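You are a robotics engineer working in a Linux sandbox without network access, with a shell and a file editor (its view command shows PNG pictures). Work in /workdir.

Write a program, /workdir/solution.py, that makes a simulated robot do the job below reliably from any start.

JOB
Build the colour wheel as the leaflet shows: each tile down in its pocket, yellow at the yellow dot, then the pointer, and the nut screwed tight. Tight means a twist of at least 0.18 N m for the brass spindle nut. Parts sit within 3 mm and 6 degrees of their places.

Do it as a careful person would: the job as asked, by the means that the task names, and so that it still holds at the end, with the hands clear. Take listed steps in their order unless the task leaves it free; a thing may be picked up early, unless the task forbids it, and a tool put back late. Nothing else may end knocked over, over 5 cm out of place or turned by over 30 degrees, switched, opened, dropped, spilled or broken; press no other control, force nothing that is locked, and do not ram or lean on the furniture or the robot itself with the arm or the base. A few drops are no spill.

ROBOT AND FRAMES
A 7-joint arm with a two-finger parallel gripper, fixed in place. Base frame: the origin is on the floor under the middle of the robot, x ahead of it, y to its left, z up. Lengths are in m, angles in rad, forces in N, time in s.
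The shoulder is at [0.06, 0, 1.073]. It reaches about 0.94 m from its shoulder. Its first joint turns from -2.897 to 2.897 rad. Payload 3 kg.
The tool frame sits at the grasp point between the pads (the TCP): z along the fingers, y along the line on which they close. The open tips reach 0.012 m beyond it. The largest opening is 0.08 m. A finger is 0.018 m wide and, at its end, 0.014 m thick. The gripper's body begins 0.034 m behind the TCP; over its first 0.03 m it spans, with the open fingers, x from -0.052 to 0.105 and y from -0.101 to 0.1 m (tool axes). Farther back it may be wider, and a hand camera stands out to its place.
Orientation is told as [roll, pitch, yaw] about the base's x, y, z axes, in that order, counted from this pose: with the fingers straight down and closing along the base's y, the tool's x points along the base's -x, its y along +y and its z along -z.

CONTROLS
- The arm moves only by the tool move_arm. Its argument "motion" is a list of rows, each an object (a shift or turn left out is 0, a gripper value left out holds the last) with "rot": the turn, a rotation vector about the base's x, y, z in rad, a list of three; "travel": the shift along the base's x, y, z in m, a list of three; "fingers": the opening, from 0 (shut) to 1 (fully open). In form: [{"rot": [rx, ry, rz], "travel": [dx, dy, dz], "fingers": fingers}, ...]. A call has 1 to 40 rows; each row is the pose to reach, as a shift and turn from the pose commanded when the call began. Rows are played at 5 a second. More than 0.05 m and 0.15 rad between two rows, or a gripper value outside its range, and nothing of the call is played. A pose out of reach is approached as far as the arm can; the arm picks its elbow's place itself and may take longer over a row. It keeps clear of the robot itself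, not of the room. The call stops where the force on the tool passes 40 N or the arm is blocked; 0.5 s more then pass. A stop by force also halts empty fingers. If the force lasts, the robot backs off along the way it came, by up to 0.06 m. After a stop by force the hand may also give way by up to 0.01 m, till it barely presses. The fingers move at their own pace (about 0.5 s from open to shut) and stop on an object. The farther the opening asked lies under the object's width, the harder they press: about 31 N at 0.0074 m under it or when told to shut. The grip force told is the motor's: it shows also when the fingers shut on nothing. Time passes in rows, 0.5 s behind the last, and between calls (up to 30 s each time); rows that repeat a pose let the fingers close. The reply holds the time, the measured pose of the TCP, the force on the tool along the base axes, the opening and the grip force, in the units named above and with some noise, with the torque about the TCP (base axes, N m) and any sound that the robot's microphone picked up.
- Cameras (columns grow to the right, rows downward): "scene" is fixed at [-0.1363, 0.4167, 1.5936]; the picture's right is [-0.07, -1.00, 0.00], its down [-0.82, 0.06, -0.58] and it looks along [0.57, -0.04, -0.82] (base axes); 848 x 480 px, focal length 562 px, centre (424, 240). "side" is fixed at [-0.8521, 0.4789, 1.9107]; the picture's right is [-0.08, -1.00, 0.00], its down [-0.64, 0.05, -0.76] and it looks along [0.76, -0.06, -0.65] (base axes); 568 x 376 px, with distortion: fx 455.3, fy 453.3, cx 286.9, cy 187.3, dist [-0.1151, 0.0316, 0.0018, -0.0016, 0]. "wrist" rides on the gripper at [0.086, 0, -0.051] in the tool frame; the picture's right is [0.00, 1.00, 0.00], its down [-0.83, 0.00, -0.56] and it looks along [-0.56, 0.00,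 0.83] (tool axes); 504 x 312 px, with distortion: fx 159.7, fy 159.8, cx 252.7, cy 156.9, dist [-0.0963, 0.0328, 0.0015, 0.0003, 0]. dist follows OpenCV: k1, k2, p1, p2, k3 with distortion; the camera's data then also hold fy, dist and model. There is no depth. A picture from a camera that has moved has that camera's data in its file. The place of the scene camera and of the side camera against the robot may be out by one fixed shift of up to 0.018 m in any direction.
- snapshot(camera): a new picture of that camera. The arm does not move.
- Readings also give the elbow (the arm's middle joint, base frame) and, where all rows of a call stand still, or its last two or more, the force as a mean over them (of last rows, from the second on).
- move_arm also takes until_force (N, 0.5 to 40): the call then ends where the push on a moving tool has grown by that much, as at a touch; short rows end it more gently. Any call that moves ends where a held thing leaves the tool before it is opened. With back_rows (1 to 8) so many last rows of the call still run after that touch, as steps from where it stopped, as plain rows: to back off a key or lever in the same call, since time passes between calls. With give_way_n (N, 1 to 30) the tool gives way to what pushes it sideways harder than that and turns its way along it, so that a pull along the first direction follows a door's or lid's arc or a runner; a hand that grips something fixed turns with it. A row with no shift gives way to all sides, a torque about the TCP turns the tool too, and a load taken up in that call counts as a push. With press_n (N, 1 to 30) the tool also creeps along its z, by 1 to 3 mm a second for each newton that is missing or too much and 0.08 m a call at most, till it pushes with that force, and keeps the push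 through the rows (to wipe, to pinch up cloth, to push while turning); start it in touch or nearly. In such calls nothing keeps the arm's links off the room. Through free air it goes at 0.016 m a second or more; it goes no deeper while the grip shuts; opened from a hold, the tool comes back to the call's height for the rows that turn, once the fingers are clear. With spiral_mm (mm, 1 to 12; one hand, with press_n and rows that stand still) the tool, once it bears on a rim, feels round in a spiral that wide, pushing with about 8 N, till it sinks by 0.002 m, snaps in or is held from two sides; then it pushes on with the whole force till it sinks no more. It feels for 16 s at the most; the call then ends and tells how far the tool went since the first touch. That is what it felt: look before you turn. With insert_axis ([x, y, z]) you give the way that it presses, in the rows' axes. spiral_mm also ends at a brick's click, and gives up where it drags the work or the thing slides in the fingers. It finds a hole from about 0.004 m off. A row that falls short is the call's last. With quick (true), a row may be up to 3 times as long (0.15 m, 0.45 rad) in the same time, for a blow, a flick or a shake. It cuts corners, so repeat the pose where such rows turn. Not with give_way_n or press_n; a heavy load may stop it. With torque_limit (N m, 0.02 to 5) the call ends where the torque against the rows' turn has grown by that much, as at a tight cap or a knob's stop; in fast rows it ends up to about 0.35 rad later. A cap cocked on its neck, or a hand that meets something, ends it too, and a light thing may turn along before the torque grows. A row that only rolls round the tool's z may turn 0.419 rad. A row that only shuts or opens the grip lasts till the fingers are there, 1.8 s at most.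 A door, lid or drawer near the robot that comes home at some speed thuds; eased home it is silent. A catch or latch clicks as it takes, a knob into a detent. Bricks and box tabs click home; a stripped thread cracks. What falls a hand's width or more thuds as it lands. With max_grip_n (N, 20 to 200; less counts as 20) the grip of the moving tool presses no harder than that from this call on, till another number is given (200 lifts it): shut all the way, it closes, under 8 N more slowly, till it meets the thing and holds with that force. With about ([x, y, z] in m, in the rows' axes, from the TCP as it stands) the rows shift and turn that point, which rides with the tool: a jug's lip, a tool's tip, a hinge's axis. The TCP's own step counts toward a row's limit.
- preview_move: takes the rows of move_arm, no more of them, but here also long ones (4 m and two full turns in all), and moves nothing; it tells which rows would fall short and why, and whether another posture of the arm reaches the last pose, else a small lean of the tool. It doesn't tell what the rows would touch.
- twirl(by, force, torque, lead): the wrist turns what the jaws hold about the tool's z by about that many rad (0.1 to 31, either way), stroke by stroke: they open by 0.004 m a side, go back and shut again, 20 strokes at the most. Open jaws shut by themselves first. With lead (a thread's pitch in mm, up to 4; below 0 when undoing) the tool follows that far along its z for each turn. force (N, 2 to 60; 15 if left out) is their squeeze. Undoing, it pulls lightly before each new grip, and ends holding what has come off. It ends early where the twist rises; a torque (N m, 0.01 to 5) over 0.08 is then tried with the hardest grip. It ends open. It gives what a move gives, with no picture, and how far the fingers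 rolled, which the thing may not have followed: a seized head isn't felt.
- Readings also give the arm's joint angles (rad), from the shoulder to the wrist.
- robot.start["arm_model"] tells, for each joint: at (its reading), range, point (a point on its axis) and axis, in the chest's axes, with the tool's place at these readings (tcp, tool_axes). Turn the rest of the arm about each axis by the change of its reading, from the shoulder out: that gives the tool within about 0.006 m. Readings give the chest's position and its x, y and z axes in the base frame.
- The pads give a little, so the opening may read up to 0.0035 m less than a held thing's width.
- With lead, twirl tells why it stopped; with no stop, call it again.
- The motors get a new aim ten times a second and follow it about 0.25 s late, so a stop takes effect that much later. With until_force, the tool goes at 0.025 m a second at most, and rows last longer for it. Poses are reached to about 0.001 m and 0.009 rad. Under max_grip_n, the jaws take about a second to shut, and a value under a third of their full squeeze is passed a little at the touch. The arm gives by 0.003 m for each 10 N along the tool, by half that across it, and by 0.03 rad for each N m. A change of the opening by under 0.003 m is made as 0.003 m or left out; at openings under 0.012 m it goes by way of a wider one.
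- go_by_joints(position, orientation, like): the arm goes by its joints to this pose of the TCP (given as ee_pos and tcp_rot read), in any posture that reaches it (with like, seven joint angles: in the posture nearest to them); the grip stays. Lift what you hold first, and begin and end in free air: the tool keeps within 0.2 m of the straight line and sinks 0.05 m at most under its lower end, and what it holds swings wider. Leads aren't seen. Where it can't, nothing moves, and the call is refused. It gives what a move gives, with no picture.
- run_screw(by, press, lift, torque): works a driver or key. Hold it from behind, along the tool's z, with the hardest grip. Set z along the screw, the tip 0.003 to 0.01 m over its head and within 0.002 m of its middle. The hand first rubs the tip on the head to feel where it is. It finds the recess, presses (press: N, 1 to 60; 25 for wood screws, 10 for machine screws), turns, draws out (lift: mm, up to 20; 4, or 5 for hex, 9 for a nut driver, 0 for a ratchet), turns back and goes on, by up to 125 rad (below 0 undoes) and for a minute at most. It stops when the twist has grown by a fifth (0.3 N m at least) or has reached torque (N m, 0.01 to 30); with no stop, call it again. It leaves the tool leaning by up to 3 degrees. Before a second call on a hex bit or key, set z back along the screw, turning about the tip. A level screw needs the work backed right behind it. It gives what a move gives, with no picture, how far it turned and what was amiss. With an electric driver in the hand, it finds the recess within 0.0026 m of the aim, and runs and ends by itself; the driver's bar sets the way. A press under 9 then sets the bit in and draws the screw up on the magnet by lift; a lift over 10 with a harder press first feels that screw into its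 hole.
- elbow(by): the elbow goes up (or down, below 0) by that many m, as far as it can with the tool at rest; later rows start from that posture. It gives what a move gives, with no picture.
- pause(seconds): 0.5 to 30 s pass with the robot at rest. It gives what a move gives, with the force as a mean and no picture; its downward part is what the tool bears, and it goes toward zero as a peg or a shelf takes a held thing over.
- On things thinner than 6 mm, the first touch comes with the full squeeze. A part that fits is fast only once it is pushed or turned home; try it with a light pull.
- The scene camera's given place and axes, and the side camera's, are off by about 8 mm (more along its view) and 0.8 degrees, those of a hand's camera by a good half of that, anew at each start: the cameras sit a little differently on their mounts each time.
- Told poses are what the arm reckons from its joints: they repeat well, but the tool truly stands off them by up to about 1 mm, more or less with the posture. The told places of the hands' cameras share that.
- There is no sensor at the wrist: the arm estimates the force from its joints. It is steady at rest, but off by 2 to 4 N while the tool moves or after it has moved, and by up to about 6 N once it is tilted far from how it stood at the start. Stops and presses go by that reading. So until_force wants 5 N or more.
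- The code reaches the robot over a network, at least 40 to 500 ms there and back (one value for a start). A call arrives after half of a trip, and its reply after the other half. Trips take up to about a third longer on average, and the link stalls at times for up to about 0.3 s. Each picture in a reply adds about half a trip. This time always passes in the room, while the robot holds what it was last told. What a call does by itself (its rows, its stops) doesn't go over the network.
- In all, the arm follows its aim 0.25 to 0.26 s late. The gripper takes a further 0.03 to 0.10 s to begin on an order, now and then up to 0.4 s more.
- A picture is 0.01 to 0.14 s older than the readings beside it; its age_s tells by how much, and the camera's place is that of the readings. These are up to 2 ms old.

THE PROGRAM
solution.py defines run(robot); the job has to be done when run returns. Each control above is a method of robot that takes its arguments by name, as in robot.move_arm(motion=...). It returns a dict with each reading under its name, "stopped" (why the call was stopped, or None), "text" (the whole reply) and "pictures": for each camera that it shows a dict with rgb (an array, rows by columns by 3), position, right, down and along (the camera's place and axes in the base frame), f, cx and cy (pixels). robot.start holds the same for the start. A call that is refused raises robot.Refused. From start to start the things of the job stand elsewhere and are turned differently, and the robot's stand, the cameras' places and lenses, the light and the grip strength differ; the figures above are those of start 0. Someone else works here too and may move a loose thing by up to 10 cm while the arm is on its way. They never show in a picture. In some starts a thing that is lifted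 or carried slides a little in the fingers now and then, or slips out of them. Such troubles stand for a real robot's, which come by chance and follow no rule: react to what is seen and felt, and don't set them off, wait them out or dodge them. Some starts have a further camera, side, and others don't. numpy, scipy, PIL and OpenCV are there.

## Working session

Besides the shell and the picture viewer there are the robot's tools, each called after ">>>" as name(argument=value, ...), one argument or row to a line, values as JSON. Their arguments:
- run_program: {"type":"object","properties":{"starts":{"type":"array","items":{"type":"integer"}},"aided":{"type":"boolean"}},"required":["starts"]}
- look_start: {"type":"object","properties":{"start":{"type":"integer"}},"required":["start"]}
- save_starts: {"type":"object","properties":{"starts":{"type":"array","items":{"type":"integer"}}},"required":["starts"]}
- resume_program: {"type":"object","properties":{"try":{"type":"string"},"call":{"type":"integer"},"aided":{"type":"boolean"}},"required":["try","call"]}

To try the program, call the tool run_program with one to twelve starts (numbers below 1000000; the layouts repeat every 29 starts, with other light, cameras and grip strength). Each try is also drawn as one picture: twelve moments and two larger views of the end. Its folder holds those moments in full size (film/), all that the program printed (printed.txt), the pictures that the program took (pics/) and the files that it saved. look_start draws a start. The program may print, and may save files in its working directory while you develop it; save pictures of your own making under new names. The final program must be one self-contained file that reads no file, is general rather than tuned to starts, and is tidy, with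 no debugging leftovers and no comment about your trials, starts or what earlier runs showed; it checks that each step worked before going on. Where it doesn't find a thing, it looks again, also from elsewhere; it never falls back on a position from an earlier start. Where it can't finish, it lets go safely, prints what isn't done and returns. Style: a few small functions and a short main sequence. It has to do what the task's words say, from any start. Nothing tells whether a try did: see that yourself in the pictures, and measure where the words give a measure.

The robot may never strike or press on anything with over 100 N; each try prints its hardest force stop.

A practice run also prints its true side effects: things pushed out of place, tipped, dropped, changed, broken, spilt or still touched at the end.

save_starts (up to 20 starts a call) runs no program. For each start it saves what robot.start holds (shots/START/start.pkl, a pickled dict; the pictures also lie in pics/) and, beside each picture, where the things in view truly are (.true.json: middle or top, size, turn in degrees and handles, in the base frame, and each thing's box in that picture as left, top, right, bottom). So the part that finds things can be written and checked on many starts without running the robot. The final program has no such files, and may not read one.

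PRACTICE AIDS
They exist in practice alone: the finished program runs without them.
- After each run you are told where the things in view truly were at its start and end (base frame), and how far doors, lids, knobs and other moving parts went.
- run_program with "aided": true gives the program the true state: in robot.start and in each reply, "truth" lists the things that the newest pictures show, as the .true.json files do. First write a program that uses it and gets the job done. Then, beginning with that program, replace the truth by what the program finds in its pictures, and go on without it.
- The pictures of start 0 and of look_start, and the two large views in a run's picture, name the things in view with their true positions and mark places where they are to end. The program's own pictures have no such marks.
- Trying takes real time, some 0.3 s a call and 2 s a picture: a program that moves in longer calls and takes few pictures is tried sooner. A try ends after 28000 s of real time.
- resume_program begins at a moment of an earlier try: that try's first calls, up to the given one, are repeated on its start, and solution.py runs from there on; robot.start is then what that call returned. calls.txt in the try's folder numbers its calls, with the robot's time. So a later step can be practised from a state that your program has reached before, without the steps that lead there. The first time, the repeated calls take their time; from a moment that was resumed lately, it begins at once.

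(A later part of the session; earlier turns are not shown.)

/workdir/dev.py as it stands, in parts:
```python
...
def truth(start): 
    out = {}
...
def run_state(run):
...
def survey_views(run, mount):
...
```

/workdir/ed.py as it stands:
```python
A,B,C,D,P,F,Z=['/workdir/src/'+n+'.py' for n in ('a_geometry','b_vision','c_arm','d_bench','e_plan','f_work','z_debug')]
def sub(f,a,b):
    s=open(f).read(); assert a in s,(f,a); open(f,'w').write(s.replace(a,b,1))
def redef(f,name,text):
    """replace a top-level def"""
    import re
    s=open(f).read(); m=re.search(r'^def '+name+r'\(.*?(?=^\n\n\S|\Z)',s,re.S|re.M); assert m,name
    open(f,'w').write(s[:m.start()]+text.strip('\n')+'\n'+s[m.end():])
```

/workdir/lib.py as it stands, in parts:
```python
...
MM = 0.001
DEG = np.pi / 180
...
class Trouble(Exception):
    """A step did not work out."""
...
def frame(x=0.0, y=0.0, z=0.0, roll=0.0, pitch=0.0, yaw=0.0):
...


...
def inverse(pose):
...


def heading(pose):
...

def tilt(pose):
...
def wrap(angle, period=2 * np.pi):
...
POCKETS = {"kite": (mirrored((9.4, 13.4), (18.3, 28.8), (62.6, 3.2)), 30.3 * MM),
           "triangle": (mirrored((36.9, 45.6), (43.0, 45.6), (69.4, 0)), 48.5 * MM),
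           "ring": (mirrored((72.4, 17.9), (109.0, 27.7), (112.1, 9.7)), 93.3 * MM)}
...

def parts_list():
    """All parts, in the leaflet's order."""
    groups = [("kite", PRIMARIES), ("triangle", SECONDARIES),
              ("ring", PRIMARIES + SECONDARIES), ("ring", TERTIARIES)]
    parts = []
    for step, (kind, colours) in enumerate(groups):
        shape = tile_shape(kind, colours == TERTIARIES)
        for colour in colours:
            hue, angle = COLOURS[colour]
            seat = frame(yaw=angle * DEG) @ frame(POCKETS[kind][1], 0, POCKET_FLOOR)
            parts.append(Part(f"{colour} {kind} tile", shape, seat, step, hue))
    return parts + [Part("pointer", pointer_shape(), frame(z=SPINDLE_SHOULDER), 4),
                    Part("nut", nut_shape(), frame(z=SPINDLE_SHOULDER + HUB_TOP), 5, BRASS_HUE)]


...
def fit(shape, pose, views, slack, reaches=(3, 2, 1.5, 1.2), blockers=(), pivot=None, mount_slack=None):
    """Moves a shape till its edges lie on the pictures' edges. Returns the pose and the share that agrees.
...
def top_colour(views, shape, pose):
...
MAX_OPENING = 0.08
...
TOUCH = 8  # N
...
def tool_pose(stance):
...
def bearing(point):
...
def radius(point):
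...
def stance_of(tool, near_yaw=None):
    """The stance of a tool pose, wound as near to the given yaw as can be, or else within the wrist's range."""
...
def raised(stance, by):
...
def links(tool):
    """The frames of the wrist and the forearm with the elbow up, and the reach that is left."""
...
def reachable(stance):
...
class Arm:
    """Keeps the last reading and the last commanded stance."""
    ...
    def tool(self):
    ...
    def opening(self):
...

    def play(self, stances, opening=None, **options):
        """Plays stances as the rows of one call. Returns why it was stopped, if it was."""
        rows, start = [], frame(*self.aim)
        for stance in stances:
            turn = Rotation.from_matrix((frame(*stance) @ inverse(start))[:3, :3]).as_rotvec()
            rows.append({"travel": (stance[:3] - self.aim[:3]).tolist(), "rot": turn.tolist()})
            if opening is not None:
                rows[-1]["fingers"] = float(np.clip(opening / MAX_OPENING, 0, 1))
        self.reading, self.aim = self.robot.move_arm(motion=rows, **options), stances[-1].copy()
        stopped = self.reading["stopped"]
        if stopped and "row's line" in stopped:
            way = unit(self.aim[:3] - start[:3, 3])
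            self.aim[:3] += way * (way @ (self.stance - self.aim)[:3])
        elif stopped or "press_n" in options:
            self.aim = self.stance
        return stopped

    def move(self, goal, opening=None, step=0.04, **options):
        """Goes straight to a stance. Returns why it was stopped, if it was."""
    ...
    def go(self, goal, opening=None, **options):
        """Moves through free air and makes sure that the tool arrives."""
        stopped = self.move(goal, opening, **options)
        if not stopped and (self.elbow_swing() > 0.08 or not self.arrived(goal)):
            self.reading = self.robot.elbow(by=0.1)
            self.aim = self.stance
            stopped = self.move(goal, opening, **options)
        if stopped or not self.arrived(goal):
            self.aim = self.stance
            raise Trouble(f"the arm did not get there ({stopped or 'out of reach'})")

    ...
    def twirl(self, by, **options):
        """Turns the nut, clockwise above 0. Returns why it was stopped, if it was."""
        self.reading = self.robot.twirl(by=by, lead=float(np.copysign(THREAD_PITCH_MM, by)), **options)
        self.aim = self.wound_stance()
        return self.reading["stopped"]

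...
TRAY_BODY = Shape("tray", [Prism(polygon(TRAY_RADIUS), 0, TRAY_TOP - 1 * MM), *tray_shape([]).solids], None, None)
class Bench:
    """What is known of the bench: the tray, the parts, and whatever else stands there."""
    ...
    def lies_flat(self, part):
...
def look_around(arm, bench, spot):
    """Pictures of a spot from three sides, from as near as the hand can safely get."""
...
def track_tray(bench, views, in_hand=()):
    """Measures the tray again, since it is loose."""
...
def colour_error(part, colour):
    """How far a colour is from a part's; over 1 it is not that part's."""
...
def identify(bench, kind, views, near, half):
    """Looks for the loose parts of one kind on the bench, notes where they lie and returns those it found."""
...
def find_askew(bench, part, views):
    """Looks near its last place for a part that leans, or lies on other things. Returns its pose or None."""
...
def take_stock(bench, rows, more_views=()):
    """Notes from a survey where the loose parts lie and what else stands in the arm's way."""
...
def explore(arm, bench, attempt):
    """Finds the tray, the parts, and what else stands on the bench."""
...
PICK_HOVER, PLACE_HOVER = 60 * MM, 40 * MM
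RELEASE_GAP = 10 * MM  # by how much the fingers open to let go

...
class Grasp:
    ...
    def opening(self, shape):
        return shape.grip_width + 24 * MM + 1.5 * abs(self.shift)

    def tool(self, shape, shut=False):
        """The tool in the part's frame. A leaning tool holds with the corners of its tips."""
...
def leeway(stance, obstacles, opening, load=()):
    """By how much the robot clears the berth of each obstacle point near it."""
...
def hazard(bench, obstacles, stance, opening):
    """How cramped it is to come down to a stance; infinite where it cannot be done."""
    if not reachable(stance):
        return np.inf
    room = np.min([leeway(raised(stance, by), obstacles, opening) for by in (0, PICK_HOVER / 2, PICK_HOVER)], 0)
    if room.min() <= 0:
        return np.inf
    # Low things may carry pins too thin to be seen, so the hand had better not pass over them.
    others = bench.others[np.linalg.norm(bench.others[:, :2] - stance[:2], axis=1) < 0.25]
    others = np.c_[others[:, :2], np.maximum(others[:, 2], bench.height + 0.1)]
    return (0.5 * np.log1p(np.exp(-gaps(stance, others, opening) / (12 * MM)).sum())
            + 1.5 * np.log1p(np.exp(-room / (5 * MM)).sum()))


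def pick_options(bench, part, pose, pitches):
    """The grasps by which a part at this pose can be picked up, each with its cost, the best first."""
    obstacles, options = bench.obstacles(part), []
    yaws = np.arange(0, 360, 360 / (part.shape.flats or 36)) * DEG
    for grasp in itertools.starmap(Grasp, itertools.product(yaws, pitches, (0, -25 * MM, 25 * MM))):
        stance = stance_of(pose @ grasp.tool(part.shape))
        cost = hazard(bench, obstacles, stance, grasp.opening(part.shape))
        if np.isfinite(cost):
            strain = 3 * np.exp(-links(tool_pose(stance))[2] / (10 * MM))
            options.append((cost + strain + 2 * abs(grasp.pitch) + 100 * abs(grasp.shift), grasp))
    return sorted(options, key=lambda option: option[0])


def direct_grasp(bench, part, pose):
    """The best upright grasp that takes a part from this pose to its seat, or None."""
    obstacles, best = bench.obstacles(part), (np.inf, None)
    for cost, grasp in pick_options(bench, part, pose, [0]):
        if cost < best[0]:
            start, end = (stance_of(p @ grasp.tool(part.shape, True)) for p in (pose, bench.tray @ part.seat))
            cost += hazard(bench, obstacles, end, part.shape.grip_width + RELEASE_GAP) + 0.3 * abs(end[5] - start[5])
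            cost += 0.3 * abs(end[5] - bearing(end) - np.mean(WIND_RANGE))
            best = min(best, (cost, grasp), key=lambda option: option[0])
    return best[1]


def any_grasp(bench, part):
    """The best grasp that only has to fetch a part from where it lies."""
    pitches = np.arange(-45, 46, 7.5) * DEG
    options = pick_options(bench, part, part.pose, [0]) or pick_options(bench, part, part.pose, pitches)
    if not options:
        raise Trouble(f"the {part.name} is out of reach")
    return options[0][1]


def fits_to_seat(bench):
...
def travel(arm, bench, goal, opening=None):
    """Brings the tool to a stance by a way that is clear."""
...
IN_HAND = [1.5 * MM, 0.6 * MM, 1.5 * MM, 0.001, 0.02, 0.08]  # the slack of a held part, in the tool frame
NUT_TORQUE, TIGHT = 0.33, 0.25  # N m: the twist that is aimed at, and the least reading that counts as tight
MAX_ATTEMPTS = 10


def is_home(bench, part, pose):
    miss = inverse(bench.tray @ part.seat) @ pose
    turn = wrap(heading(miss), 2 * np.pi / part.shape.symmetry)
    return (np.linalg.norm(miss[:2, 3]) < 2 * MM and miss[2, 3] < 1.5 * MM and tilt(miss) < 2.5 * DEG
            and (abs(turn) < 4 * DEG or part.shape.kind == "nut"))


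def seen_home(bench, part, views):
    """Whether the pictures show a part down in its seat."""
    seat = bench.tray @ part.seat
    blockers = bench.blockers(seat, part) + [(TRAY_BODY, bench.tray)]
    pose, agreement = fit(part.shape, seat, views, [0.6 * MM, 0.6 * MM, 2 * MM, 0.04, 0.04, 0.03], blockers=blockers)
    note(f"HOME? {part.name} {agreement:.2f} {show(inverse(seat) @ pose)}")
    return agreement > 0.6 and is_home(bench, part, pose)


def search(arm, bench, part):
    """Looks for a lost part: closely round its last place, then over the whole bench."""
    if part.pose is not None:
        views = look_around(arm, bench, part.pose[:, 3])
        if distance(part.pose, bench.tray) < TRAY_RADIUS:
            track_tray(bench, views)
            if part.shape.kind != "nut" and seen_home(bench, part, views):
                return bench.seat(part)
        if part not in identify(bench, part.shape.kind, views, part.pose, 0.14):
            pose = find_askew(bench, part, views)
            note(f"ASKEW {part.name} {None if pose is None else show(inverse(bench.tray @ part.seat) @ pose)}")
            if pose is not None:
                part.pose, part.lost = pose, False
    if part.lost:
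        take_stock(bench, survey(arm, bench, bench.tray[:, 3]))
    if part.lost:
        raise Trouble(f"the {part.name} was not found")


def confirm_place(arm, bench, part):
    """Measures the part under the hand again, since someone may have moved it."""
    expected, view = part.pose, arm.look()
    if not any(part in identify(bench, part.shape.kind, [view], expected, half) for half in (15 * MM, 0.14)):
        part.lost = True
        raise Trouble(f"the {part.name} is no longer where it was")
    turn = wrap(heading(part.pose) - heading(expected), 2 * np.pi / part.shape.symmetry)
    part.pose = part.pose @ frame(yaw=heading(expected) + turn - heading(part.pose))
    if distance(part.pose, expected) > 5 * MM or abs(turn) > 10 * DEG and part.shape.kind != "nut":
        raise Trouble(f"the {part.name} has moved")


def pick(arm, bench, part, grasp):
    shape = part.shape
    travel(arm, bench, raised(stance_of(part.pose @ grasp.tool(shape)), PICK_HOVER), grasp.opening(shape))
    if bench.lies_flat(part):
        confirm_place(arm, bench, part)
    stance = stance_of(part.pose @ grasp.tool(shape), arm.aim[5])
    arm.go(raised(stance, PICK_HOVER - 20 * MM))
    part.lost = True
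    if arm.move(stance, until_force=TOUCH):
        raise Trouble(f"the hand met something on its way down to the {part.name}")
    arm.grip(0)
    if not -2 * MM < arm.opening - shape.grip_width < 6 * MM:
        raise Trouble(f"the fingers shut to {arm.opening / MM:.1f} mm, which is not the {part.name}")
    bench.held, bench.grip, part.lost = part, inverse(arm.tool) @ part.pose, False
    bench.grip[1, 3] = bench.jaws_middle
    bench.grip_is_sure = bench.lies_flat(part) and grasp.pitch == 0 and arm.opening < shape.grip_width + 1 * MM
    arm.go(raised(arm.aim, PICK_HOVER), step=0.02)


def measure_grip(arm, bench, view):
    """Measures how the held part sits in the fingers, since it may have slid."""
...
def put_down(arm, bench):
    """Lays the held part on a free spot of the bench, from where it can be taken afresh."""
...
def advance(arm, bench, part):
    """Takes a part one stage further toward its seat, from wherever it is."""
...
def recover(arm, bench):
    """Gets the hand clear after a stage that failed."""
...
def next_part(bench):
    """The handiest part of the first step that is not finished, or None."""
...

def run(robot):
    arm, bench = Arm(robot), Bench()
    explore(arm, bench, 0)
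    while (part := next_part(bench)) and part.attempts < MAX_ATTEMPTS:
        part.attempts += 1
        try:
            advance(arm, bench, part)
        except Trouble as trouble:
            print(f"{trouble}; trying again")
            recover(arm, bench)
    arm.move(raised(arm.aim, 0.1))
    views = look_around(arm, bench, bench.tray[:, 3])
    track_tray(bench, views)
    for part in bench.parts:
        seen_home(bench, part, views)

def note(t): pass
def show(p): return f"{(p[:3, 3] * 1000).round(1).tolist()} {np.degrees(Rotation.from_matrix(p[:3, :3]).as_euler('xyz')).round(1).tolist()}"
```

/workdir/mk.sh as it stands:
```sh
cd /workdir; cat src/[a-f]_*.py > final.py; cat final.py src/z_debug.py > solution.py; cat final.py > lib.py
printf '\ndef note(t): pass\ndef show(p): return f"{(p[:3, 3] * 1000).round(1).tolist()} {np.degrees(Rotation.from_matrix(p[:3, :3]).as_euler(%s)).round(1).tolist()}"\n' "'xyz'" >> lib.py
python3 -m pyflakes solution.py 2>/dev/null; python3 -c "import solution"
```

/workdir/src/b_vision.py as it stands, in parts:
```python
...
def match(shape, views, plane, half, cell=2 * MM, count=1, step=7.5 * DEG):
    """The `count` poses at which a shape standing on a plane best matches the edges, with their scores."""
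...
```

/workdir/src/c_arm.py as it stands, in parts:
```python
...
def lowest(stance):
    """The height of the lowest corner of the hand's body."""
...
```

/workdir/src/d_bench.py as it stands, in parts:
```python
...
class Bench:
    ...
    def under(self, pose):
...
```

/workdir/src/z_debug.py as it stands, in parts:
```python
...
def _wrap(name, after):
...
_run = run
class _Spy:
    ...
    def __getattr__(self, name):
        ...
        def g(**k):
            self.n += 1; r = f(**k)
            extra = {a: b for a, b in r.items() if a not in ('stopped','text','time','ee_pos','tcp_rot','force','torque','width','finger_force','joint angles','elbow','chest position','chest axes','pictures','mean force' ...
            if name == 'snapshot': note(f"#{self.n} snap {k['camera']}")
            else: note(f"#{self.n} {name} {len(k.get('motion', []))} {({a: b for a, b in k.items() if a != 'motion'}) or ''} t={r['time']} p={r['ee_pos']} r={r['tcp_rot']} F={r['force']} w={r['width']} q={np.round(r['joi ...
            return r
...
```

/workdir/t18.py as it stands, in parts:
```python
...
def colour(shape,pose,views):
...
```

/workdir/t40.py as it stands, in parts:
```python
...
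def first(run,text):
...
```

```bash
cd /workdir; python3 - <<'E'
from ed import *
sub(P,'''        return shape.grip_width + 24 * MM + 1.5 * abs(self.shift)''','''        return min(MAX_OPENING, shape.grip_width + 24 * MM + 1.5 * abs(self.shift))''')
sub(P,'''    if not reachable(stance):
        return np.inf
    room''','''    if not reachable(stance) or lowest(stance) < bench.height + 4 * MM:
        return np.inf
    room''')
redef(P,'pick_options','''
def pick_options(bench, part, pose, pitches=(0,), berth=BERTH):
    """The grasps by which a part at this pose can be picked up, each with its cost, the best first."""
    obstacles, options, flats = bench.obstacles(part, berth), [], part.shape.flats
    count = 72 if any(pitches) else flats or 36
    for grasp in itertools.starmap(Grasp, itertools.product(np.arange(count) * 2 * np.pi / count, pitches, SHIFTS)):
        stance = stance_of(pose @ grasp.tool(part.shape))
        cost = hazard(bench, obstacles, stance, grasp.opening(part.shape))
        if np.isfinite(cost):
            cost += 3 * np.exp(-links(tool_pose(stance))[2] / (10 * MM))
            cost += max(2 * grasp.pitch, -5 * grasp.pitch) + 100 * abs(grasp.shift)  # the camera sees best from above
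            cost += 4 * np.sin(flats * grasp.yaw / 2) ** 2
            cost += sum(1.5 * np.exp(-(wrap(grasp.yaw - yaw) / 0.4) ** 2) for yaw in part.tried)
            options.append((cost, grasp))
    return sorted(options, key=lambda option: option[0])
''')
sub(P,'pick_options(bench, part, pose, [0])','pick_options(bench, part, pose)')
sub(P,'''RELEASE_GAP =''','''SHIFTS = (0, -28 * MM, 28 * MM)
RELEASE_GAP =''')
redef(P,'any_grasp','''
def any_grasp(bench, part):
    """The best grasp that only has to fetch a part from where it lies."""
    pitches = np.arange(-20, 51, 5) * DEG
    for limits in ((), (pitches,), (pitches, -4 * MM)):
        if options := pick_options(bench, part, part.pose, *limits):
            return options[0][1]
    raise Trouble(f"the {part.name} is out of reach")
''')
sub(P,'shape.grip_width + 24 * MM + 1.5 * abs(self.shift)','shape.grip_width + 24 * MM + 1.6 * abs(self.shift)')

redef(F,'is_home','''
def is_home(bench, part, pose):
    miss = inverse(bench.tray @ part.seat) @ pose
    turn = wrap(heading(miss), 2 * np.pi / part.shape.symmetry)
    return (np.linalg.norm(miss[:2, 3]) < 2 * MM and -2.5 * MM < miss[2, 3] < 1.5 * MM and tilt(miss) < 2.5 * DEG
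            and (abs(turn) < 4 * DEG or part.shape.kind == "nut"))
''')
redef(F,'seen_home','''
def seen_home(bench, part, views):
    """Whether the pictures show a part down in its seat."""
    seat = bench.tray @ part.seat
    blockers = bench.blockers(seat, part) + [(TRAY_BODY, bench.tray)]
    pose, agreement = fit(part.shape, seat, views, SEATED, blockers=blockers)
    return (agreement > 0.6 and is_home(bench, part, pose)
            and (part.shape.kind not in POCKETS or colour_error(part, top_colour(views, part.shape, pose)) < 1))
''')
sub(F,'''NUT_TORQUE, TIGHT''','''SEATED = [0.6 * MM, 0.6 * MM, 2 * MM, 0.04, 0.04, 0.03]
NUT_TORQUE, TIGHT''')
sub(F,'MAX_ATTEMPTS = 10','MAX_ATTEMPTS = 16')
sub(F,'''        if part not in identify(bench, part.shape.kind, views, part.pose, 0.14):
            pose = find_askew(bench, part, views)
            note(f"ASKEW {part.name} {None if pose is None else show(inverse(bench.tray @ part.seat) @ pose)}")
            if pose is not None:
                part.pose, part.lost = pose, False
''','''        if part not in identify(bench, views, part.pose, 0.14) and (pose := find_askew(bench, part, views)) is not None:
            part.pose, part.lost = pose, False
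''')
sub(F,'identify(bench, part.shape.kind, [view], expected, half)','identify(bench, [view], expected, half)')
redef(F,'pick','''
def pick(arm, bench, part, grasp):
    shape = part.shape
    travel(arm, bench, raised(stance_of(part.pose @ grasp.tool(shape)), PICK_HOVER), grasp.opening(shape))
    if bench.lies_flat(part):
        confirm_place(arm, bench, part)
    near, stance = (stance_of(part.pose @ frame(z=z) @ grasp.tool(shape), arm.aim[5]) for z in (30 * MM, 0))
    arm.go(near)
    part.lost = True
    part.tried.append(grasp.yaw)
    if arm.move(stance, until_force=TOUCH) and np.linalg.norm((arm.stance - stance)[:3]) > 3 * MM:
        raise Trouble(f"the hand met something on its way down to the {part.name}")
    arm.grip(0)
    if not -2 * MM < arm.opening - shape.grip_width < 6 * MM:
        raise Trouble(f"the fingers shut to {arm.opening / MM:.1f} mm, which is not the {part.name}")
    bench.held, bench.grip, part.lost = part, inverse(arm.tool) @ part.pose, False
    bench.grip[1, 3] = bench.jaws_middle
    bench.grip_is_sure = bench.lies_flat(part) and grasp.pitch == 0 and arm.opening < shape.grip_width + 1.2 * MM
    arm.go(raised(arm.aim, PICK_HOVER), step=0.02)
''')
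import re
s=open(F).read(); s=re.sub(r'\n *note\(.*','',s); open(F,'w').write(s)
redef(F,'run','''
def inspect(arm, bench):
    """Looks the wheel over and marks what is not home after all."""
    views = look_around(arm, bench, bench.tray[:, 3])
    track_tray(bench, views)
    for part in bench.parts:
        if part.seated and not seen_home(bench, part, views):
            print(f"the {part.name} does not seem to sit right")
            part.seated, part.lost = False, True


def build(arm, bench, last_step):
    """Seats the parts up to a step of the leaflet."""
    while (part := next_part(bench)) and part.step <= last_step:
        if part.attempts >= MAX_ATTEMPTS:
            raise Trouble(f"the {part.name} could not be put in its place")
        part.attempts += 1
        try:
            advance(arm, bench, part)
        except Trouble as trouble:
            print(f"{trouble}; trying again")
            recover(arm, bench)


def withdraw(arm, bench):
    """Lays down what is still held and takes the hand clear."""
    try:
        if bench.held is not None:
            put_down(arm, bench)
        arm.go(raised(arm.aim, max(0, bench.height + 0.2 - arm.aim[2])))
    except Trouble as trouble:
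        print(trouble)


def run(robot):
    arm, bench = Arm(robot), Bench()
    try:
        explore(arm, bench)
        build(arm, bench, LAST_TILES)
        inspect(arm, bench)
        build(arm, bench, LAST_STEP)
    except Trouble as trouble:
        print(f"Stopping: {trouble}")
    withdraw(arm, bench)
    left = [part.name for part in bench.parts if not part.seated]
    print("Not done: " + ", ".join(left) if left else "The colour wheel is built and the nut is tight.")
''')
sub(A,'''def parts_list():''','''LAST_TILES, LAST_STEP = 3, 5


def parts_list():''')
sub(C,'''        self.reading, self.aim = self.robot.move_arm(motion=rows, **options), stances[-1].copy()
''','''        self.call("move_arm", motion=rows, **options)
        self.aim = stances[-1].copy()
''')
sub(C,'''    def play(self''','''    def call(self, control, **arguments):
        try:
            self.reading = getattr(self.robot, control)(**arguments)
        except self.robot.Refused as refusal:
            raise Trouble(f"{control} was refused ({refusal})") from refusal

    def play(self''')
sub(C,'self.reading = self.robot.elbow(by=0.1)','self.call("elbow", by=0.1)')
sub(C,'self.reading = self.robot.twirl(by=by, lead','self.call("twirl", by=by, lead')
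s=open(Z).read()
a=s.index('def run(robot):')
s=s[:a]+'''def run(robot):
    t = _time.time(); spy = _Spy(robot); last = {}
    def fitted(r, dt, shape, pose, views, *a, **k):
        last['fit'] = r
        if len(views) < 5 and not last.get('quiet'): note(f"  fit {shape.kind} ag={r[1]:.2f} d={show(inverse(pose) @ r[0])}")
    _wrap("fit", fitted)
    _wrap("direct_grasp", lambda r, dt, bench, part, pose: note(f"PLAN {part.name} {show(pose)} {r and (round(r.yaw / DEG), r.shift)} {dt:.1f}s"))
    _wrap("any_grasp", lambda r, dt, bench, part: note(f"FETCH {part.name} r={radius(part.pose[:, 3]):.3f} {round(r.yaw / DEG), round(r.pitch / DEG), r.shift} {dt:.1f}s"))
    _wrap("free_spot", lambda r, dt, *a: note(f"SPOT {show(r)} {dt:.1f}s"))
    def quiet(name):
        f = globals()[name]
        def g(*a, **k):
            last['quiet'] = True
            try: return f(*a, **k)
            finally: last['quiet'] = False
        globals()[name] = g
    quiet("sightings"); quiet("find_askew")
    _wrap("sightings", lambda r, dt, shape, *a: r and note(f"  seen {shape.kind} {dt:.1f}s " + "; ".join(f"{(s.pose[:2, 3] * 1000).round().astype(int).tolist()} q={s.quality:.2f} h{s.colour[0]:.0f} s{s.colour[1]:.2f}" for s in r)))
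    _wrap("find_askew", lambda r, dt, bench, part, views: note(f"ASKEW {part.name} {None if r is None else show(inverse(bench.tray) @ r)} {dt:.0f}s"))
    _wrap("seen_home", lambda r, dt, bench, part, views: note(f"HOME? {part.name} {'Y' if r else 'N'} {last['fit'][1]:.2f} {show(inverse(bench.tray @ part.seat) @ last['fit'][0])}"))
    _grip = measure_grip
    def grip(arm, bench, view):
        before = bench.grip; _grip(arm, bench, view); note(f"GRIP {bench.held.name} {last['fit'][1]:.2f} {show(bench.grip @ inverse(before))}")
    globals()['measure_grip'] = grip
    _wrap("twist", lambda r, dt, arm: note(f"NUT twist {r:.2f} z={arm.stance[2]:.4f}"))
    def saved(r, dt, arm, bench, *a):
        note(f"EXPLORED tray {show(bench.tray)} mount {show(arm.mount)} missing {[p.name for p in bench.parts if p.lost]} {dt:.1f}s")
        _pickle.dump((bench.tray, arm.mount, bench.others, {p.name: p.pose for p in bench.parts}), open("bench.pkl", "wb"))
    _wrap("explore", saved)
    _wrap("pick", lambda r, dt, arm, bench, part, grasp: note(f"PICKED {part.name} {np.degrees([grasp.yaw, grasp.pitch]).round().tolist()} {grasp.shift} w={arm.opening}"))
    _init = Trouble.__init__
    def init(self, text): _init(self, text); note(f"TROUBLE {text}")
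    Trouble.__init__ = init
    if 'inject' in globals(): inject(spy)
    try: _run(spy)
    finally: note(f"END real {_time.time() - t:.0f}s cpu {_time.process_time():.0f}s")
'''
s=s.replace("            if name == 'snapshot'","            if 'spiral_mm' in k: note(f\"SPIRAL {r['stopped']}\")\n            if name == 'snapshot'")
s=s.replace("F={r['force']} w=","F={r['force']} Tz={r['torque'][2]} w=")
open(Z,'w').write(s)
E
sh mk.sh; cat > t45.py <<'E'
from dev import *
import lib
for run in sys.argv[1:]:
    b,m=run_state(run); old={p.name:p.pose for p in b.parts}
    b2=Bench(); b2.tray=b.tray; b2.height=b.tray[2,3]; vs=survey_views(run,m); t=time.time()
    take_stock(b2,[vs[:7],vs[7:14]],vs[14:18])
    T=truth(int(run.split('start')[1]))
    print(run,f'{time.time()-t:.0f}s','missing',[p.name for p in b2.parts if p.lost],'off',[(p.name,round(np.linalg.norm(p.pose[:2,3]-T[p.name]['centre'][:2])*1000)) for p in b2.parts if p.name in T and p.pose is not None and np.linalg.norm(p.pose[:2,3]-T[p.name]['centre'][:2])>0.013])
    out=[]
    while p:=next_part(b2):
        g=direct_grasp(b2,p,p.pose)
        if g is None:
            t=time.time()
            try: g=any_grasp(b2,p); s=stance_of(p.pose@g.tool(p.shape)); out.append(f'{p.name[:11]} r={radius(p.pose[:,3]):.3f} pitch={g.pitch/DEG:.0f} wind={(s[5]-bearing(s))/DEG:.0f} sh={g.shift*1000:.0f} room={leeway(s,b2.obstacles(p),g.opening(p.shape)).min()*1000:.0f} reach={links(tool_pose(s))[2]*1000:.0f} {time.time()-t:.0f}s')
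            except Trouble as e: out.append(str(e))
        b2.seat(p)
    print('   ',' | '.join(out),flush=True)
E
(python3 t45.py 015_start2 015_start3 015_start4 > o1.txt 2>&1 &  python3 t45.py 015_start5 015_start6 015_start8 > o2.txt 2>&1; wait); cat o1.txt o2.txt
```

```text
015_start2 36s missing [] off []
    pointer r=0.879 pitch=45 wind=188 sh=0 room=11 reach=18 2s
015_start3 38s missing [] off []
    red ring ti r=0.828 pitch=20 wind=151 sh=0 room=46 reach=26 8s | pointer r=0.841 pitch=-20 wind=69 sh=28 room=10 reach=4 5s
015_start4 38s missing [] off []
    red ring ti r=0.885 pitch=45 wind=149 sh=0 room=19 reach=6 4s | pointer r=0.817 pitch=-20 wind=88 sh=28 room=3 reach=8 8s
015_start5 37s missing [] off []
    lime ring t r=0.621 pitch=0 wind=48 sh=0 room=66 reach=178 0s | pointer r=0.825 pitch=-20 wind=76 sh=28 room=16 reach=14 7s
015_start6 39s missing [] off []
    blue ring t r=0.851 pitch=50 wind=133 sh=0 room=22 reach=22 3s | amber ring  r=0.672 pitch=0 wind=-21 sh=0 room=9 reach=128 0s | pointer r=0.885 pitch=45 wind=187 sh=0 room=8 reach=12 2s
015_start8 38s missing [] off []
    
```

```bash
cd /workdir; python3 - <<'E'
from ed import *
sub(P,'np.arange(-20, 51, 5)','np.arange(-35, 51, 5)')
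sub(F,'''        part.lost = True
        raise Trouble(f"the {part.name} is no longer where it was")
    turn =''','''        part.lost = match(part.shape, [view], bench.under(expected), 2 * MM)[0][1] < 0.45
        if part.lost:
            raise Trouble(f"the {part.name} is no longer where it was")
    turn =''')
E
sh mk.sh; python3 - <<'E'
import pickle
d=pickle.load(open('/workdir/shots/2/start.pkl','rb')); print([j['range'] for j in d['arm_model']['joints']] if 'joints' in d['arm_model'] else d['arm_model'])
E
```

```text
{'at': [1.2624, -0.52482, 0.01763, 2.72254, 0.011, 0.9437, 1.27077], 'range': [[-2.86234, 2.86234], [-1.72788, 1.72788], [-2.86234, 2.86234], [0.10472, 3.03687], [-2.86234, 2.86234], [-0.57596, 3.12414], [-3.64774, 2.07694]], 'point': [[0.06, 0.0, 0.0], [0.06, 0.0, 0.0], [0.0119, -0.1509, 0.2735], [0.0322, -0.0824, 0.3148], [0.1374, 0.2612, 0.1563], [0.1374, 0.2612, 0.1563], [0.1634, 0.3453, 0.0494]], 'axis': [[0.0, 0.0, 1.0], [-0.9528, 0.3036, 0.0], [-0.1521, -0.4775, 0.8654], [-0.9573, 0.289, -0.0088], [0.239, 0.7738, -0.5866], [-0.9554, 0.2952, 0.0001], [0.0, 0.0003, -1.0]], 'slides': [False, False, False, False, False, False, False], 'tcp': [0.1634, 0.3453, -0.0506], 'tool_axes': [[-1.0, -0.0004, 0.0], [-0.0004, 1.0, 0.0003], [0.0, 0.0003, -1.0]]}
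```

>>> run_program(
  starts=[2,3,4,6,8,0,26,7],
)

```text
start 2: the program ran to its end; ended at 948 s after 495 calls; force stops 0; side effects: none; picture: runs/016_start2/film.png
truly, at the start (base frame, m): yellow ring tile middle [0.374, 0.303, 0.754], turned -78.0 degrees; amber ring tile middle [0.565, 0.307, 0.754], turned -55.0 degrees; orange ring tile middle [0.297, 0.253, 0.754], turned -45.0 degrees; vermilion ring tile middle [0.493, 0.283, 0.754], turned -51.0 degrees; red ring tile middle [0.607, 0.537, 0.754], turned 116.0 degrees; magenta ring tile middle [0.441, 0.23, 0.754], turned -47.0 degrees; violet ring tile middle [0.389, 0.452, 0.754], turned 97.0 degrees; indigo ring tile middle [0.392, 0.173, 0.754], turned 29.0 degrees; blue ring tile middle [0.509, 0.46, 0.754], turned -170.0 degrees; teal ring tile middle [0.311, 0.392, 0.754], turned 113.0 degrees; green ring tile middle [0.208, 0.369, 0.754], turned -6.0 degrees; lime ring tile middle [0.456, 0.36, 0.754], turned -43.0 degrees; yellow kite tile middle [0.726, -0.027, 0.754], turned -26.0 degrees; orange triangle tile middle [0.864, -0.106, 0.754], turned -42.0 degrees; red kite tile middle [0.814, 0.018, 0.754], turned -40.0 degrees; violet triangle tile middle [0.765, -0.221, 0.754], turned 137.0 degrees
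truly, at the end (base frame, m): yellow ring tile middle [0.683, 0.18, 0.776], turned -49.0 degrees; amber ring tile middle [0.704, 0.137, 0.776], turned -79.0 degrees; orange ring tile middle [0.701, 0.09, 0.776], turned -109.0 degrees; vermilion ring tile middle [0.674, 0.05, 0.776], turned -139.0 degrees; red ring tile middle [0.632, 0.029, 0.776], turned -169.0 degrees; magenta ring tile middle [0.584, 0.032, 0.776], turned 161.0 degrees; violet ring tile middle [0.545, 0.059, 0.776], turned 131.0 degrees; indigo ring tile middle [0.524, 0.101, 0.776], turned 101.0 degrees; blue ring tile middle [0.527, 0.148, 0.776], turned 71.0 degrees; teal ring tile middle [0.553, 0.188, 0.776], turned 41.0 degrees; green ring tile middle [0.596, 0.209, 0.776], turned 11.0 degrees; lime ring tile middle [0.643, 0.206, 0.776], turned -19.0 degrees; yellow kite tile middle [0.64, 0.143, 0.776], turned -49.0 degrees; orange triangle tile middle [0.664, 0.103, 0.776], turned -108.0 degrees; red kite tile middle [0.621, 0.084, 0.776], turned -169.0 degrees; violet triangle tile middle [0.574, 0.084, 0.776], turned 131.0 degrees
the yellow kite tile has moved; trying again
the yellow kite tile has moved; trying again
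the orange triangle tile is no longer where it was; trying again
the amber ring tile does not seem to sit right; trying again
The colour wheel is built and the nut is tight.

start 3: the program ran to its end; ended at 985 s after 485 calls; force stops 0; side effects: none; picture: runs/016_start3/film.png
truly, at the start (base frame, m): yellow ring tile middle [0.284, 0.454, 0.754], turned -55.0 degrees; amber ring tile middle [0.45, 0.499, 0.754], turned -45.0 degrees; orange ring tile middle [0.22, 0.419, 0.754], turned -53.0 degrees; vermilion ring tile middle [0.363, 0.483, 0.754], turned 37.0 degrees; red ring tile middle [0.442, 0.735, 0.754], turned 4.0 degrees; magenta ring tile middle [0.338, 0.373, 0.754], turned -64.0 degrees; violet ring tile middle [0.31, 0.657, 0.754], turned 104.0 degrees; indigo ring tile middle [0.286, 0.317, 0.754], turned 18.0 degrees; blue ring tile middle [0.487, 0.666, 0.754], turned 42.0 degrees; teal ring tile middle [0.213, 0.519, 0.754], turned -51.0 degrees; green ring tile middle [0.133, 0.49, 0.754], turned -157.0 degrees; lime ring tile middle [0.301, 0.549, 0.754], turned 123.0 degrees; yellow kite tile middle [0.631, 0.14, 0.754], turned -62.0 degrees; orange triangle tile middle [0.783, 0.079, 0.754], turned 29.0 degrees; red kite tile middle [0.714, 0.184, 0.754], turned -38.0 degrees; violet triangle tile middle [0.604, -0.001, 0.754], turned 86.0 degrees
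truly, at the end (base frame, m): yellow ring tile middle [0.574, 0.36, 0.776], turned -45.0 degrees; amber ring tile middle [0.599, 0.318, 0.776], turned -75.0 degrees; orange ring tile middle [0.599, 0.271, 0.776], turned -104.0 degrees; vermilion ring tile middle [0.575, 0.229, 0.776], turned -135.0 degrees; red ring tile middle [0.535, 0.205, 0.776], turned -165.0 degrees; magenta ring tile middle [0.487, 0.205, 0.776], turned 165.0 degrees; violet ring tile middle [0.445, 0.229, 0.776], turned 135.0 degrees; indigo ring tile middle [0.421, 0.269, 0.776], turned 105.0 degrees; blue ring tile middle [0.421, 0.317, 0.776], turned 75.0 degrees; teal ring tile middle [0.444, 0.358, 0.776], turned 45.0 degrees; green ring tile middle [0.485, 0.383, 0.776], turned 15.0 degrees; lime ring tile middle [0.533, 0.383, 0.776], turned -15.0 degrees; yellow kite tile middle [0.535, 0.319, 0.776], turned -45.0 degrees; orange triangle tile middle [0.561, 0.28, 0.776], turned -105.0 degrees; red kite tile middle [0.519, 0.259, 0.776], turned -164.0 degrees; violet triangle tile middle [0.473, 0.256, 0.776], turned 135.0 degrees
the pointer is no longer where it was; trying again
the pointer is no longer where it was; trying again
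the pointer is no longer where it was; trying again
the pointer is no longer where it was; trying again
the pointer is no longer where it was; trying again
the pointer is no longer where it was; trying again
the pointer is no longer where it was; trying again
the pointer is no longer where it was; trying again
Stopping: the pointer could not be put in its place
Not done: pointer, nut

start 4: the program ran to its end; ended at 946 s after 485 calls; force stops 0; side effects: none; picture: runs/016_start4/film.png
truly, at the start (base frame, m): yellow ring tile middle [0.562, 0.239, 0.754], turned -76.0 degrees; amber ring tile middle [0.716, 0.163, 0.754], turned -71.0 degrees; orange ring tile middle [0.494, 0.233, 0.754], turned 4.0 degrees; vermilion ring tile middle [0.652, 0.119, 0.754], turned -96.0 degrees; red ring tile middle [0.89, 0.306, 0.754], turned -151.0 degrees; magenta ring tile middle [0.573, 0.155, 0.754], turned 91.0 degrees; violet ring tile middle [0.716, 0.348, 0.754], turned 71.0 degrees; indigo ring tile middle [0.498, 0.146, 0.754], turned -89.0 degrees; blue ring tile middle [0.755, 0.266, 0.754], turned -126.0 degrees; teal ring tile middle [0.603, 0.33, 0.754], turned 144.0 degrees; green ring tile middle [0.477, 0.317, 0.754], turned 87.0 degrees; lime ring tile middle [0.688, 0.266, 0.754], turned -93.0 degrees; yellow kite tile middle [0.571, -0.23, 0.754], turned -80.0 degrees; orange triangle tile middle [0.631, -0.401, 0.754], turned 73.0 degrees; red kite tile middle [0.692, -0.238, 0.754], turned -69.0 degrees; violet triangle tile middle [0.521, -0.437, 0.754], turned 177.0 degrees
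truly, at the end (base frame, m): yellow ring tile middle [0.706, -0.054, 0.776], turned -93.0 degrees; amber ring tile middle [0.692, -0.099, 0.776], turned -123.0 degrees; orange ring tile middle [0.657, -0.132, 0.776], turned -153.0 degrees; vermilion ring tile middle [0.61, -0.142, 0.776], turned 177.0 degrees; red ring tile middle [0.565, -0.127, 0.776], turned 147.0 degrees; magenta ring tile middle [0.533, -0.092, 0.776], turned 117.0 degrees; violet ring tile middle [0.523, -0.046, 0.776], turned 87.0 degrees; indigo ring tile middle [0.537, -0.001, 0.776], turned 57.0 degrees; blue ring tile middle [0.572, 0.031, 0.776], turned 27.0 degrees; teal ring tile middle [0.619, 0.042, 0.776], turned -3.0 degrees; green ring tile middle [0.664, 0.027, 0.776], turned -33.0 degrees; lime ring tile middle [0.696, -0.008, 0.776], turned -63.0 degrees; yellow kite tile middle [0.651, -0.052, 0.776], turned -93.0 degrees; orange triangle tile middle [0.639, -0.097, 0.776], turned -153.0 degrees; red kite tile middle [0.595, -0.08, 0.776], turned 147.0 degrees; violet triangle tile middle [0.562, -0.048, 0.776], turned 87.0 degrees
the fingers shut to 0.0 mm, which is not the yellow kite tile; trying again
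the arm did not get there (stopped in row 1: the held thing left the tool; the commanded pose is now the measured one); trying again
The colour wheel is built and the nut is tight.

start 6: the program ran to its end; ended at 1052 s after 465 calls; force stops 0; side effects: none; picture: runs/016_start6/film.png
truly, at the start (base frame, m): yellow ring tile middle [0.307, 0.501, 0.754], turned 43.0 degrees; amber ring tile middle [0.489, 0.518, 0.754], turned 119.0 degrees; orange ring tile middle [0.269, 0.443, 0.754], turned -36.0 degrees; vermilion ring tile middle [0.442, 0.473, 0.754], turned -46.0 degrees; red ring tile middle [0.346, 0.75, 0.754], turned 34.0 degrees; magenta ring tile middle [0.358, 0.45, 0.754], turned -43.0 degrees; violet ring tile middle [0.271, 0.65, 0.754], turned -157.0 degrees; indigo ring tile middle [0.335, 0.376, 0.754], turned -40.0 degrees; blue ring tile middle [0.481, 0.74, 0.754], turned -166.0 degrees; teal ring tile middle [0.204, 0.592, 0.754], turned -112.0 degrees; green ring tile middle [0.176, 0.506, 0.754], turned 112.0 degrees; lime ring tile middle [0.397, 0.599, 0.754], turned -21.0 degrees; yellow kite tile middle [0.665, 0.179, 0.754], turned -50.0 degrees; orange triangle tile middle [0.778, 0.106, 0.754], turned -59.0 degrees; red kite tile middle [0.758, 0.232, 0.754], turned -31.0 degrees; violet triangle tile middle [0.691, -0.027, 0.754], turned -169.0 degrees
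truly, at the end (base frame, m): yellow ring tile middle [0.612, 0.395, 0.776], turned -47.0 degrees; amber ring tile middle [0.634, 0.353, 0.776], turned -77.0 degrees; orange ring tile middle [0.633, 0.305, 0.776], turned -107.0 degrees; vermilion ring tile middle [0.608, 0.265, 0.776], turned -137.0 degrees; red ring tile middle [0.566, 0.243, 0.776], turned -167.0 degrees; magenta ring tile middle [0.518, 0.244, 0.776], turned 163.0 degrees; violet ring tile middle [0.478, 0.269, 0.776], turned 133.0 degrees; indigo ring tile middle [0.455, 0.311, 0.776], turned 103.0 degrees; blue ring tile middle [0.457, 0.359, 0.776], turned 73.0 degrees; teal ring tile middle [0.482, 0.399, 0.776], turned 43.0 degrees; green ring tile middle [0.524, 0.421, 0.776], turned 13.0 degrees; lime ring tile middle [0.571, 0.42, 0.776], turned -17.0 degrees; yellow kite tile middle [0.571, 0.357, 0.776], turned -47.0 degrees; orange triangle tile middle [0.595, 0.317, 0.776], turned -107.0 degrees; red kite tile middle [0.553, 0.297, 0.776], turned -167.0 degrees; violet triangle tile middle [0.507, 0.296, 0.776], turned 133.0 degrees
the magenta ring tile does not seem to sit right; trying again
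The colour wheel is built and the nut is tight.

start 8: the program ran to its end; ended at 949 s after 471 calls; force stops 0; side effects: none; picture: runs/016_start8/film.png
truly, at the start (base frame, m): yellow ring tile middle [0.233, 0.585, 0.754], turned -53.0 degrees; amber ring tile middle [0.415, 0.605, 0.754], turned -45.0 degrees; orange ring tile middle [0.187, 0.517, 0.754], turned -57.0 degrees; vermilion ring tile middle [0.382, 0.545, 0.754], turned -129.0 degrees; red ring tile middle [0.287, 0.788, 0.754], turned 49.0 degrees; magenta ring tile middle [0.32, 0.501, 0.754], turned -50.0 degrees; violet ring tile middle [0.211, 0.715, 0.754], turned -126.0 degrees; indigo ring tile middle [0.259, 0.438, 0.754], turned 103.0 degrees; blue ring tile middle [0.391, 0.71, 0.754], turned 72.0 degrees; teal ring tile middle [0.16, 0.648, 0.754], turned -90.0 degrees; green ring tile middle [0.046, 0.609, 0.754], turned 41.0 degrees; lime ring tile middle [0.275, 0.645, 0.754], turned -24.0 degrees; yellow kite tile middle [0.566, 0.235, 0.754], turned 169.0 degrees; orange triangle tile middle [0.707, 0.213, 0.754], turned -57.0 degrees; red kite tile middle [0.637, 0.31, 0.754], turned -54.0 degrees; violet triangle tile middle [0.623, 0.061, 0.754], turned -37.0 degrees
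truly, at the end (base frame, m): yellow ring tile middle [0.539, 0.468, 0.776], turned -45.0 degrees; amber ring tile middle [0.563, 0.426, 0.776], turned -75.0 degrees; orange ring tile middle [0.563, 0.379, 0.776], turned -105.0 degrees; vermilion ring tile middle [0.539, 0.337, 0.776], turned -135.0 degrees; red ring tile middle [0.498, 0.314, 0.776], turned -165.0 degrees; magenta ring tile middle [0.451, 0.314, 0.776], turned 165.0 degrees; violet ring tile middle [0.409, 0.337, 0.776], turned 135.0 degrees; indigo ring tile middle [0.385, 0.379, 0.776], turned 105.0 degrees; blue ring tile middle [0.385, 0.426, 0.776], turned 75.0 degrees; teal ring tile middle [0.409, 0.468, 0.776], turned 45.0 degrees; green ring tile middle [0.451, 0.492, 0.776], turned 15.0 degrees; lime ring tile middle [0.498, 0.491, 0.776], turned -15.0 degrees; yellow kite tile middle [0.499, 0.427, 0.776], turned -45.0 degrees; orange triangle tile middle [0.525, 0.388, 0.776], turned -105.0 degrees; red kite tile middle [0.484, 0.367, 0.776], turned -165.0 degrees; violet triangle tile middle [0.437, 0.365, 0.776], turned 135.0 degrees
the violet triangle tile has moved; trying again
the fingers shut to 0.0 mm, which is not the orange triangle tile; trying again
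the orange triangle tile does not seem to sit right
the yellow ring tile does not seem to sit right
The colour wheel is built and the nut is tight.

start 0: the program ran to its end; ended at 213 s after 165 calls; force stops 0; side effects: none; picture: runs/016_start0/film.png
truly, at the start (base frame, m): yellow ring tile middle [0.25, 0.498, 0.754], turned -63.0 degrees; amber ring tile middle [0.416, 0.53, 0.754], turned -36.0 degrees; orange ring tile middle [0.188, 0.42, 0.754], turned -37.0 degrees; vermilion ring tile middle [0.367, 0.467, 0.754], turned -53.0 degrees; red ring tile middle [0.268, 0.689, 0.754], turned -167.0 degrees; magenta ring tile middle [0.304, 0.437, 0.754], turned -50.0 degrees; violet ring tile middle [0.235, 0.6, 0.754], turned -39.0 degrees; indigo ring tile middle [0.247, 0.369, 0.754], turned 44.0 degrees; blue ring tile middle [0.499, 0.744, 0.754], turned -132.0 degrees; teal ring tile middle [0.189, 0.547, 0.754], turned -40.0 degrees; green ring tile middle [0.13, 0.492, 0.754], turned -160.0 degrees; lime ring tile middle [0.327, 0.58, 0.754], turned -98.0 degrees; yellow kite tile middle [0.59, 0.17, 0.754], turned 140.0 degrees; orange triangle tile middle [0.699, 0.131, 0.754], turned -71.0 degrees; red kite tile middle [0.651, 0.259, 0.754], turned -57.0 degrees; violet triangle tile middle [0.598, -0.025, 0.754], turned -33.0 degrees
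truly, at the end (base frame, m): yellow ring tile middle [0.25, 0.498, 0.754], turned -63.0 degrees; amber ring tile middle [0.416, 0.53, 0.754], turned -36.0 degrees; orange ring tile middle [0.188, 0.42, 0.754], turned -37.0 degrees; vermilion ring tile middle [0.367, 0.467, 0.754], turned -53.0 degrees; red ring tile middle [0.268, 0.689, 0.754], turned -167.0 degrees; magenta ring tile middle [0.304, 0.437, 0.754], turned -50.0 degrees; violet ring tile middle [0.235, 0.6, 0.754], turned -39.0 degrees; indigo ring tile middle [0.247, 0.369, 0.754], turned 44.0 degrees; blue ring tile middle [0.499, 0.744, 0.754], turned -132.0 degrees; teal ring tile middle [0.189, 0.547, 0.754], turned -40.0 degrees; green ring tile middle [0.13, 0.492, 0.754], turned -160.0 degrees; lime ring tile middle [0.327, 0.58, 0.754], turned -98.0 degrees; yellow kite tile middle [0.59, 0.17, 0.754], turned 140.0 degrees; orange triangle tile middle [0.699, 0.131, 0.754], turned -71.0 degrees; red kite tile middle [0.651, 0.259, 0.754], turned -57.0 degrees; violet triangle tile middle [0.598, -0.025, 0.754], turned -33.0 degrees
the tray could not be measured; looking again
the tray could not be measured; looking again
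the tray could not be measured; looking again
the tray could not be measured; looking again
Stopping: the tray was not found
Not done: yellow kite tile, red kite tile, blue kite tile, orange triangle tile, violet triangle tile, green triangle tile, yellow ring tile, red ring tile, blue ring tile, orange ring tile, violet ring tile, green ring tile, amber ring tile, vermilion ring tile, magenta ring tile, indigo ring tile, teal ring tile, lime ring tile, pointer, nut

start 26: the program ran to its end; ended at 1080 s after 480 calls; force stops 0; side effects: none; picture: runs/016_start26/film.png
truly, at the start (base frame, m): yellow ring tile middle [0.543, 0.277, 0.754], turned 12.0 degrees; amber ring tile middle [0.709, 0.187, 0.754], turned 90.0 degrees; orange ring tile middle [0.455, 0.302, 0.754], turned -134.0 degrees; vermilion ring tile middle [0.639, 0.167, 0.754], turned -96.0 degrees; red ring tile middle [0.889, 0.309, 0.754], turned -125.0 degrees; magenta ring tile middle [0.562, 0.191, 0.754], turned -82.0 degrees; violet ring tile middle [0.641, 0.416, 0.754], turned -118.0 degrees; indigo ring tile middle [0.484, 0.2, 0.754], turned -68.0 degrees; blue ring tile middle [0.759, 0.343, 0.754], turned -59.0 degrees; teal ring tile middle [0.574, 0.345, 0.754], turned -95.0 degrees; green ring tile middle [0.495, 0.409, 0.754], turned 126.0 degrees; lime ring tile middle [0.631, 0.305, 0.754], turned 91.0 degrees; yellow kite tile middle [0.594, -0.207, 0.754], turned -94.0 degrees; orange triangle tile middle [0.637, -0.357, 0.754], turned 101.0 degrees; red kite tile middle [0.686, -0.227, 0.754], turned -84.0 degrees; violet triangle tile middle [0.485, -0.295, 0.754], turned -103.0 degrees
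truly, at the end (base frame, m): yellow ring tile middle [0.697, 0.01, 0.776], turned -95.0 degrees; amber ring tile middle [0.709, 0.187, 0.754], turned 90.0 degrees; orange ring tile middle [0.644, -0.066, 0.776], turned -155.0 degrees; vermilion ring tile middle [0.639, 0.167, 0.754], turned -96.0 degrees; red ring tile middle [0.553, -0.058, 0.776], turned 145.0 degrees; magenta ring tile middle [0.522, -0.021, 0.776], turned 115.0 degrees; violet ring tile middle [0.514, 0.026, 0.776], turned 85.0 degrees; indigo ring tile middle [0.53, 0.071, 0.776], turned 55.0 degrees; blue ring tile middle [0.567, 0.102, 0.776], turned 25.0 degrees; teal ring tile middle [0.613, 0.11, 0.776], turned -5.0 degrees; green ring tile middle [0.658, 0.093, 0.776], turned -35.0 degrees; lime ring tile middle [0.689, 0.057, 0.776], turned -65.0 degrees; yellow kite tile middle [0.641, 0.014, 0.776], turned -95.0 degrees; orange triangle tile middle [0.628, -0.031, 0.776], turned -155.0 degrees; red kite tile middle [0.585, -0.012, 0.776], turned 145.0 degrees; violet triangle tile middle [0.553, 0.022, 0.776], turned 85.0 degrees
the green triangle tile has shifted in the fingers; trying again
the green triangle tile has moved; trying again
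the green triangle tile has shifted in the fingers; trying again
the green triangle tile has moved; trying again
the amber ring tile is no longer where it was; trying again
the fingers shut to 0.0 mm, which is not the amber ring tile; trying again
the vermilion ring tile is out of reach; trying again
the vermilion ring tile is out of reach; trying again
the vermilion ring tile is out of reach; trying again
the vermilion ring tile is out of reach; trying again
the fingers shut to 0.0 mm, which is not the amber ring tile; trying again
the fingers shut to 9.1 mm, which is not the amber ring tile; trying again
the vermilion ring tile has moved; trying again
the vermilion ring tile is out of reach; trying again
the vermilion ring tile is out of reach; trying again
the vermilion ring tile is out of reach; trying again
the vermilion ring tile is out of reach; trying again
the vermilion ring tile is out of reach; trying again
the vermilion ring tile is out of reach; trying again
the vermilion ring tile is out of reach; trying again
the fingers shut to 0.0 mm, which is not the amber ring tile; trying again
the fingers shut to 0.0 mm, which is not the amber ring tile; trying again
the vermilion ring tile is out of reach; trying again
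the vermilion ring tile is out of reach; trying again
the vermilion ring tile is out of reach; trying again
the vermilion ring tile is out of reach; trying again
the fingers shut to 0.0 mm, which is not the amber ring tile; trying again
the fingers shut to 0.0 mm, which is not the amber ring tile; trying again
Stopping: the vermilion ring tile could not be put in its place
Not done: amber ring tile, vermilion ring tile, pointer, nut

start 7: the program ran to its end; ended at 965 s after 493 calls; force stops 0; side effects: none; picture: runs/016_start7/film.png
truly, at the start (base frame, m): yellow ring tile middle [0.226, 0.604, 0.754], turned -35.0 degrees; amber ring tile middle [0.401, 0.756, 0.754], turned -133.0 degrees; orange ring tile middle [0.158, 0.565, 0.754], turned -6.0 degrees; vermilion ring tile middle [0.343, 0.661, 0.754], turned 45.0 degrees; red ring tile middle [0.246, 0.763, 0.754], turned -23.0 degrees; magenta ring tile middle [0.314, 0.574, 0.754], turned -43.0 degrees; violet ring tile middle [0.186, 0.838, 0.754], turned -43.0 degrees; indigo ring tile middle [0.219, 0.514, 0.754], turned -41.0 degrees; blue ring tile middle [0.344, 0.799, 0.754], turned 143.0 degrees; teal ring tile middle [0.202, 0.687, 0.754], turned 46.0 degrees; green ring tile middle [0.095, 0.692, 0.754], turned 96.0 degrees; lime ring tile middle [0.271, 0.646, 0.754], turned -45.0 degrees; yellow kite tile middle [0.574, 0.305, 0.754], turned -54.0 degrees; orange triangle tile middle [0.731, 0.28, 0.754], turned -38.0 degrees; red kite tile middle [0.644, 0.349, 0.754], turned -117.0 degrees; violet triangle tile middle [0.552, 0.126, 0.754], turned -59.0 degrees
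truly, at the end (base frame, m): yellow ring tile middle [0.503, 0.503, 0.776], turned -45.0 degrees; amber ring tile middle [0.527, 0.461, 0.776], turned -75.0 degrees; orange ring tile middle [0.527, 0.413, 0.776], turned -105.0 degrees; vermilion ring tile middle [0.504, 0.373, 0.776], turned -135.0 degrees; red ring tile middle [0.462, 0.349, 0.776], turned -165.0 degrees; magenta ring tile middle [0.415, 0.349, 0.776], turned 165.0 degrees; violet ring tile middle [0.374, 0.372, 0.776], turned 135.0 degrees; indigo ring tile middle [0.35, 0.414, 0.776], turned 105.0 degrees; blue ring tile middle [0.349, 0.462, 0.776], turned 75.0 degrees; teal ring tile middle [0.373, 0.503, 0.776], turned 45.0 degrees; green ring tile middle [0.414, 0.527, 0.776], turned 15.0 degrees; lime ring tile middle [0.462, 0.526, 0.776], turned -15.0 degrees; yellow kite tile middle [0.464, 0.462, 0.776], turned -45.0 degrees; orange triangle tile middle [0.489, 0.424, 0.776], turned -105.0 degrees; red kite tile middle [0.448, 0.403, 0.776], turned -165.0 degrees; violet triangle tile middle [0.401, 0.4, 0.776], turned 135.0 degrees
the violet triangle tile has moved; trying again
the violet triangle tile does not seem to sit right
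The colour wheel is built and the nut is tight.
```

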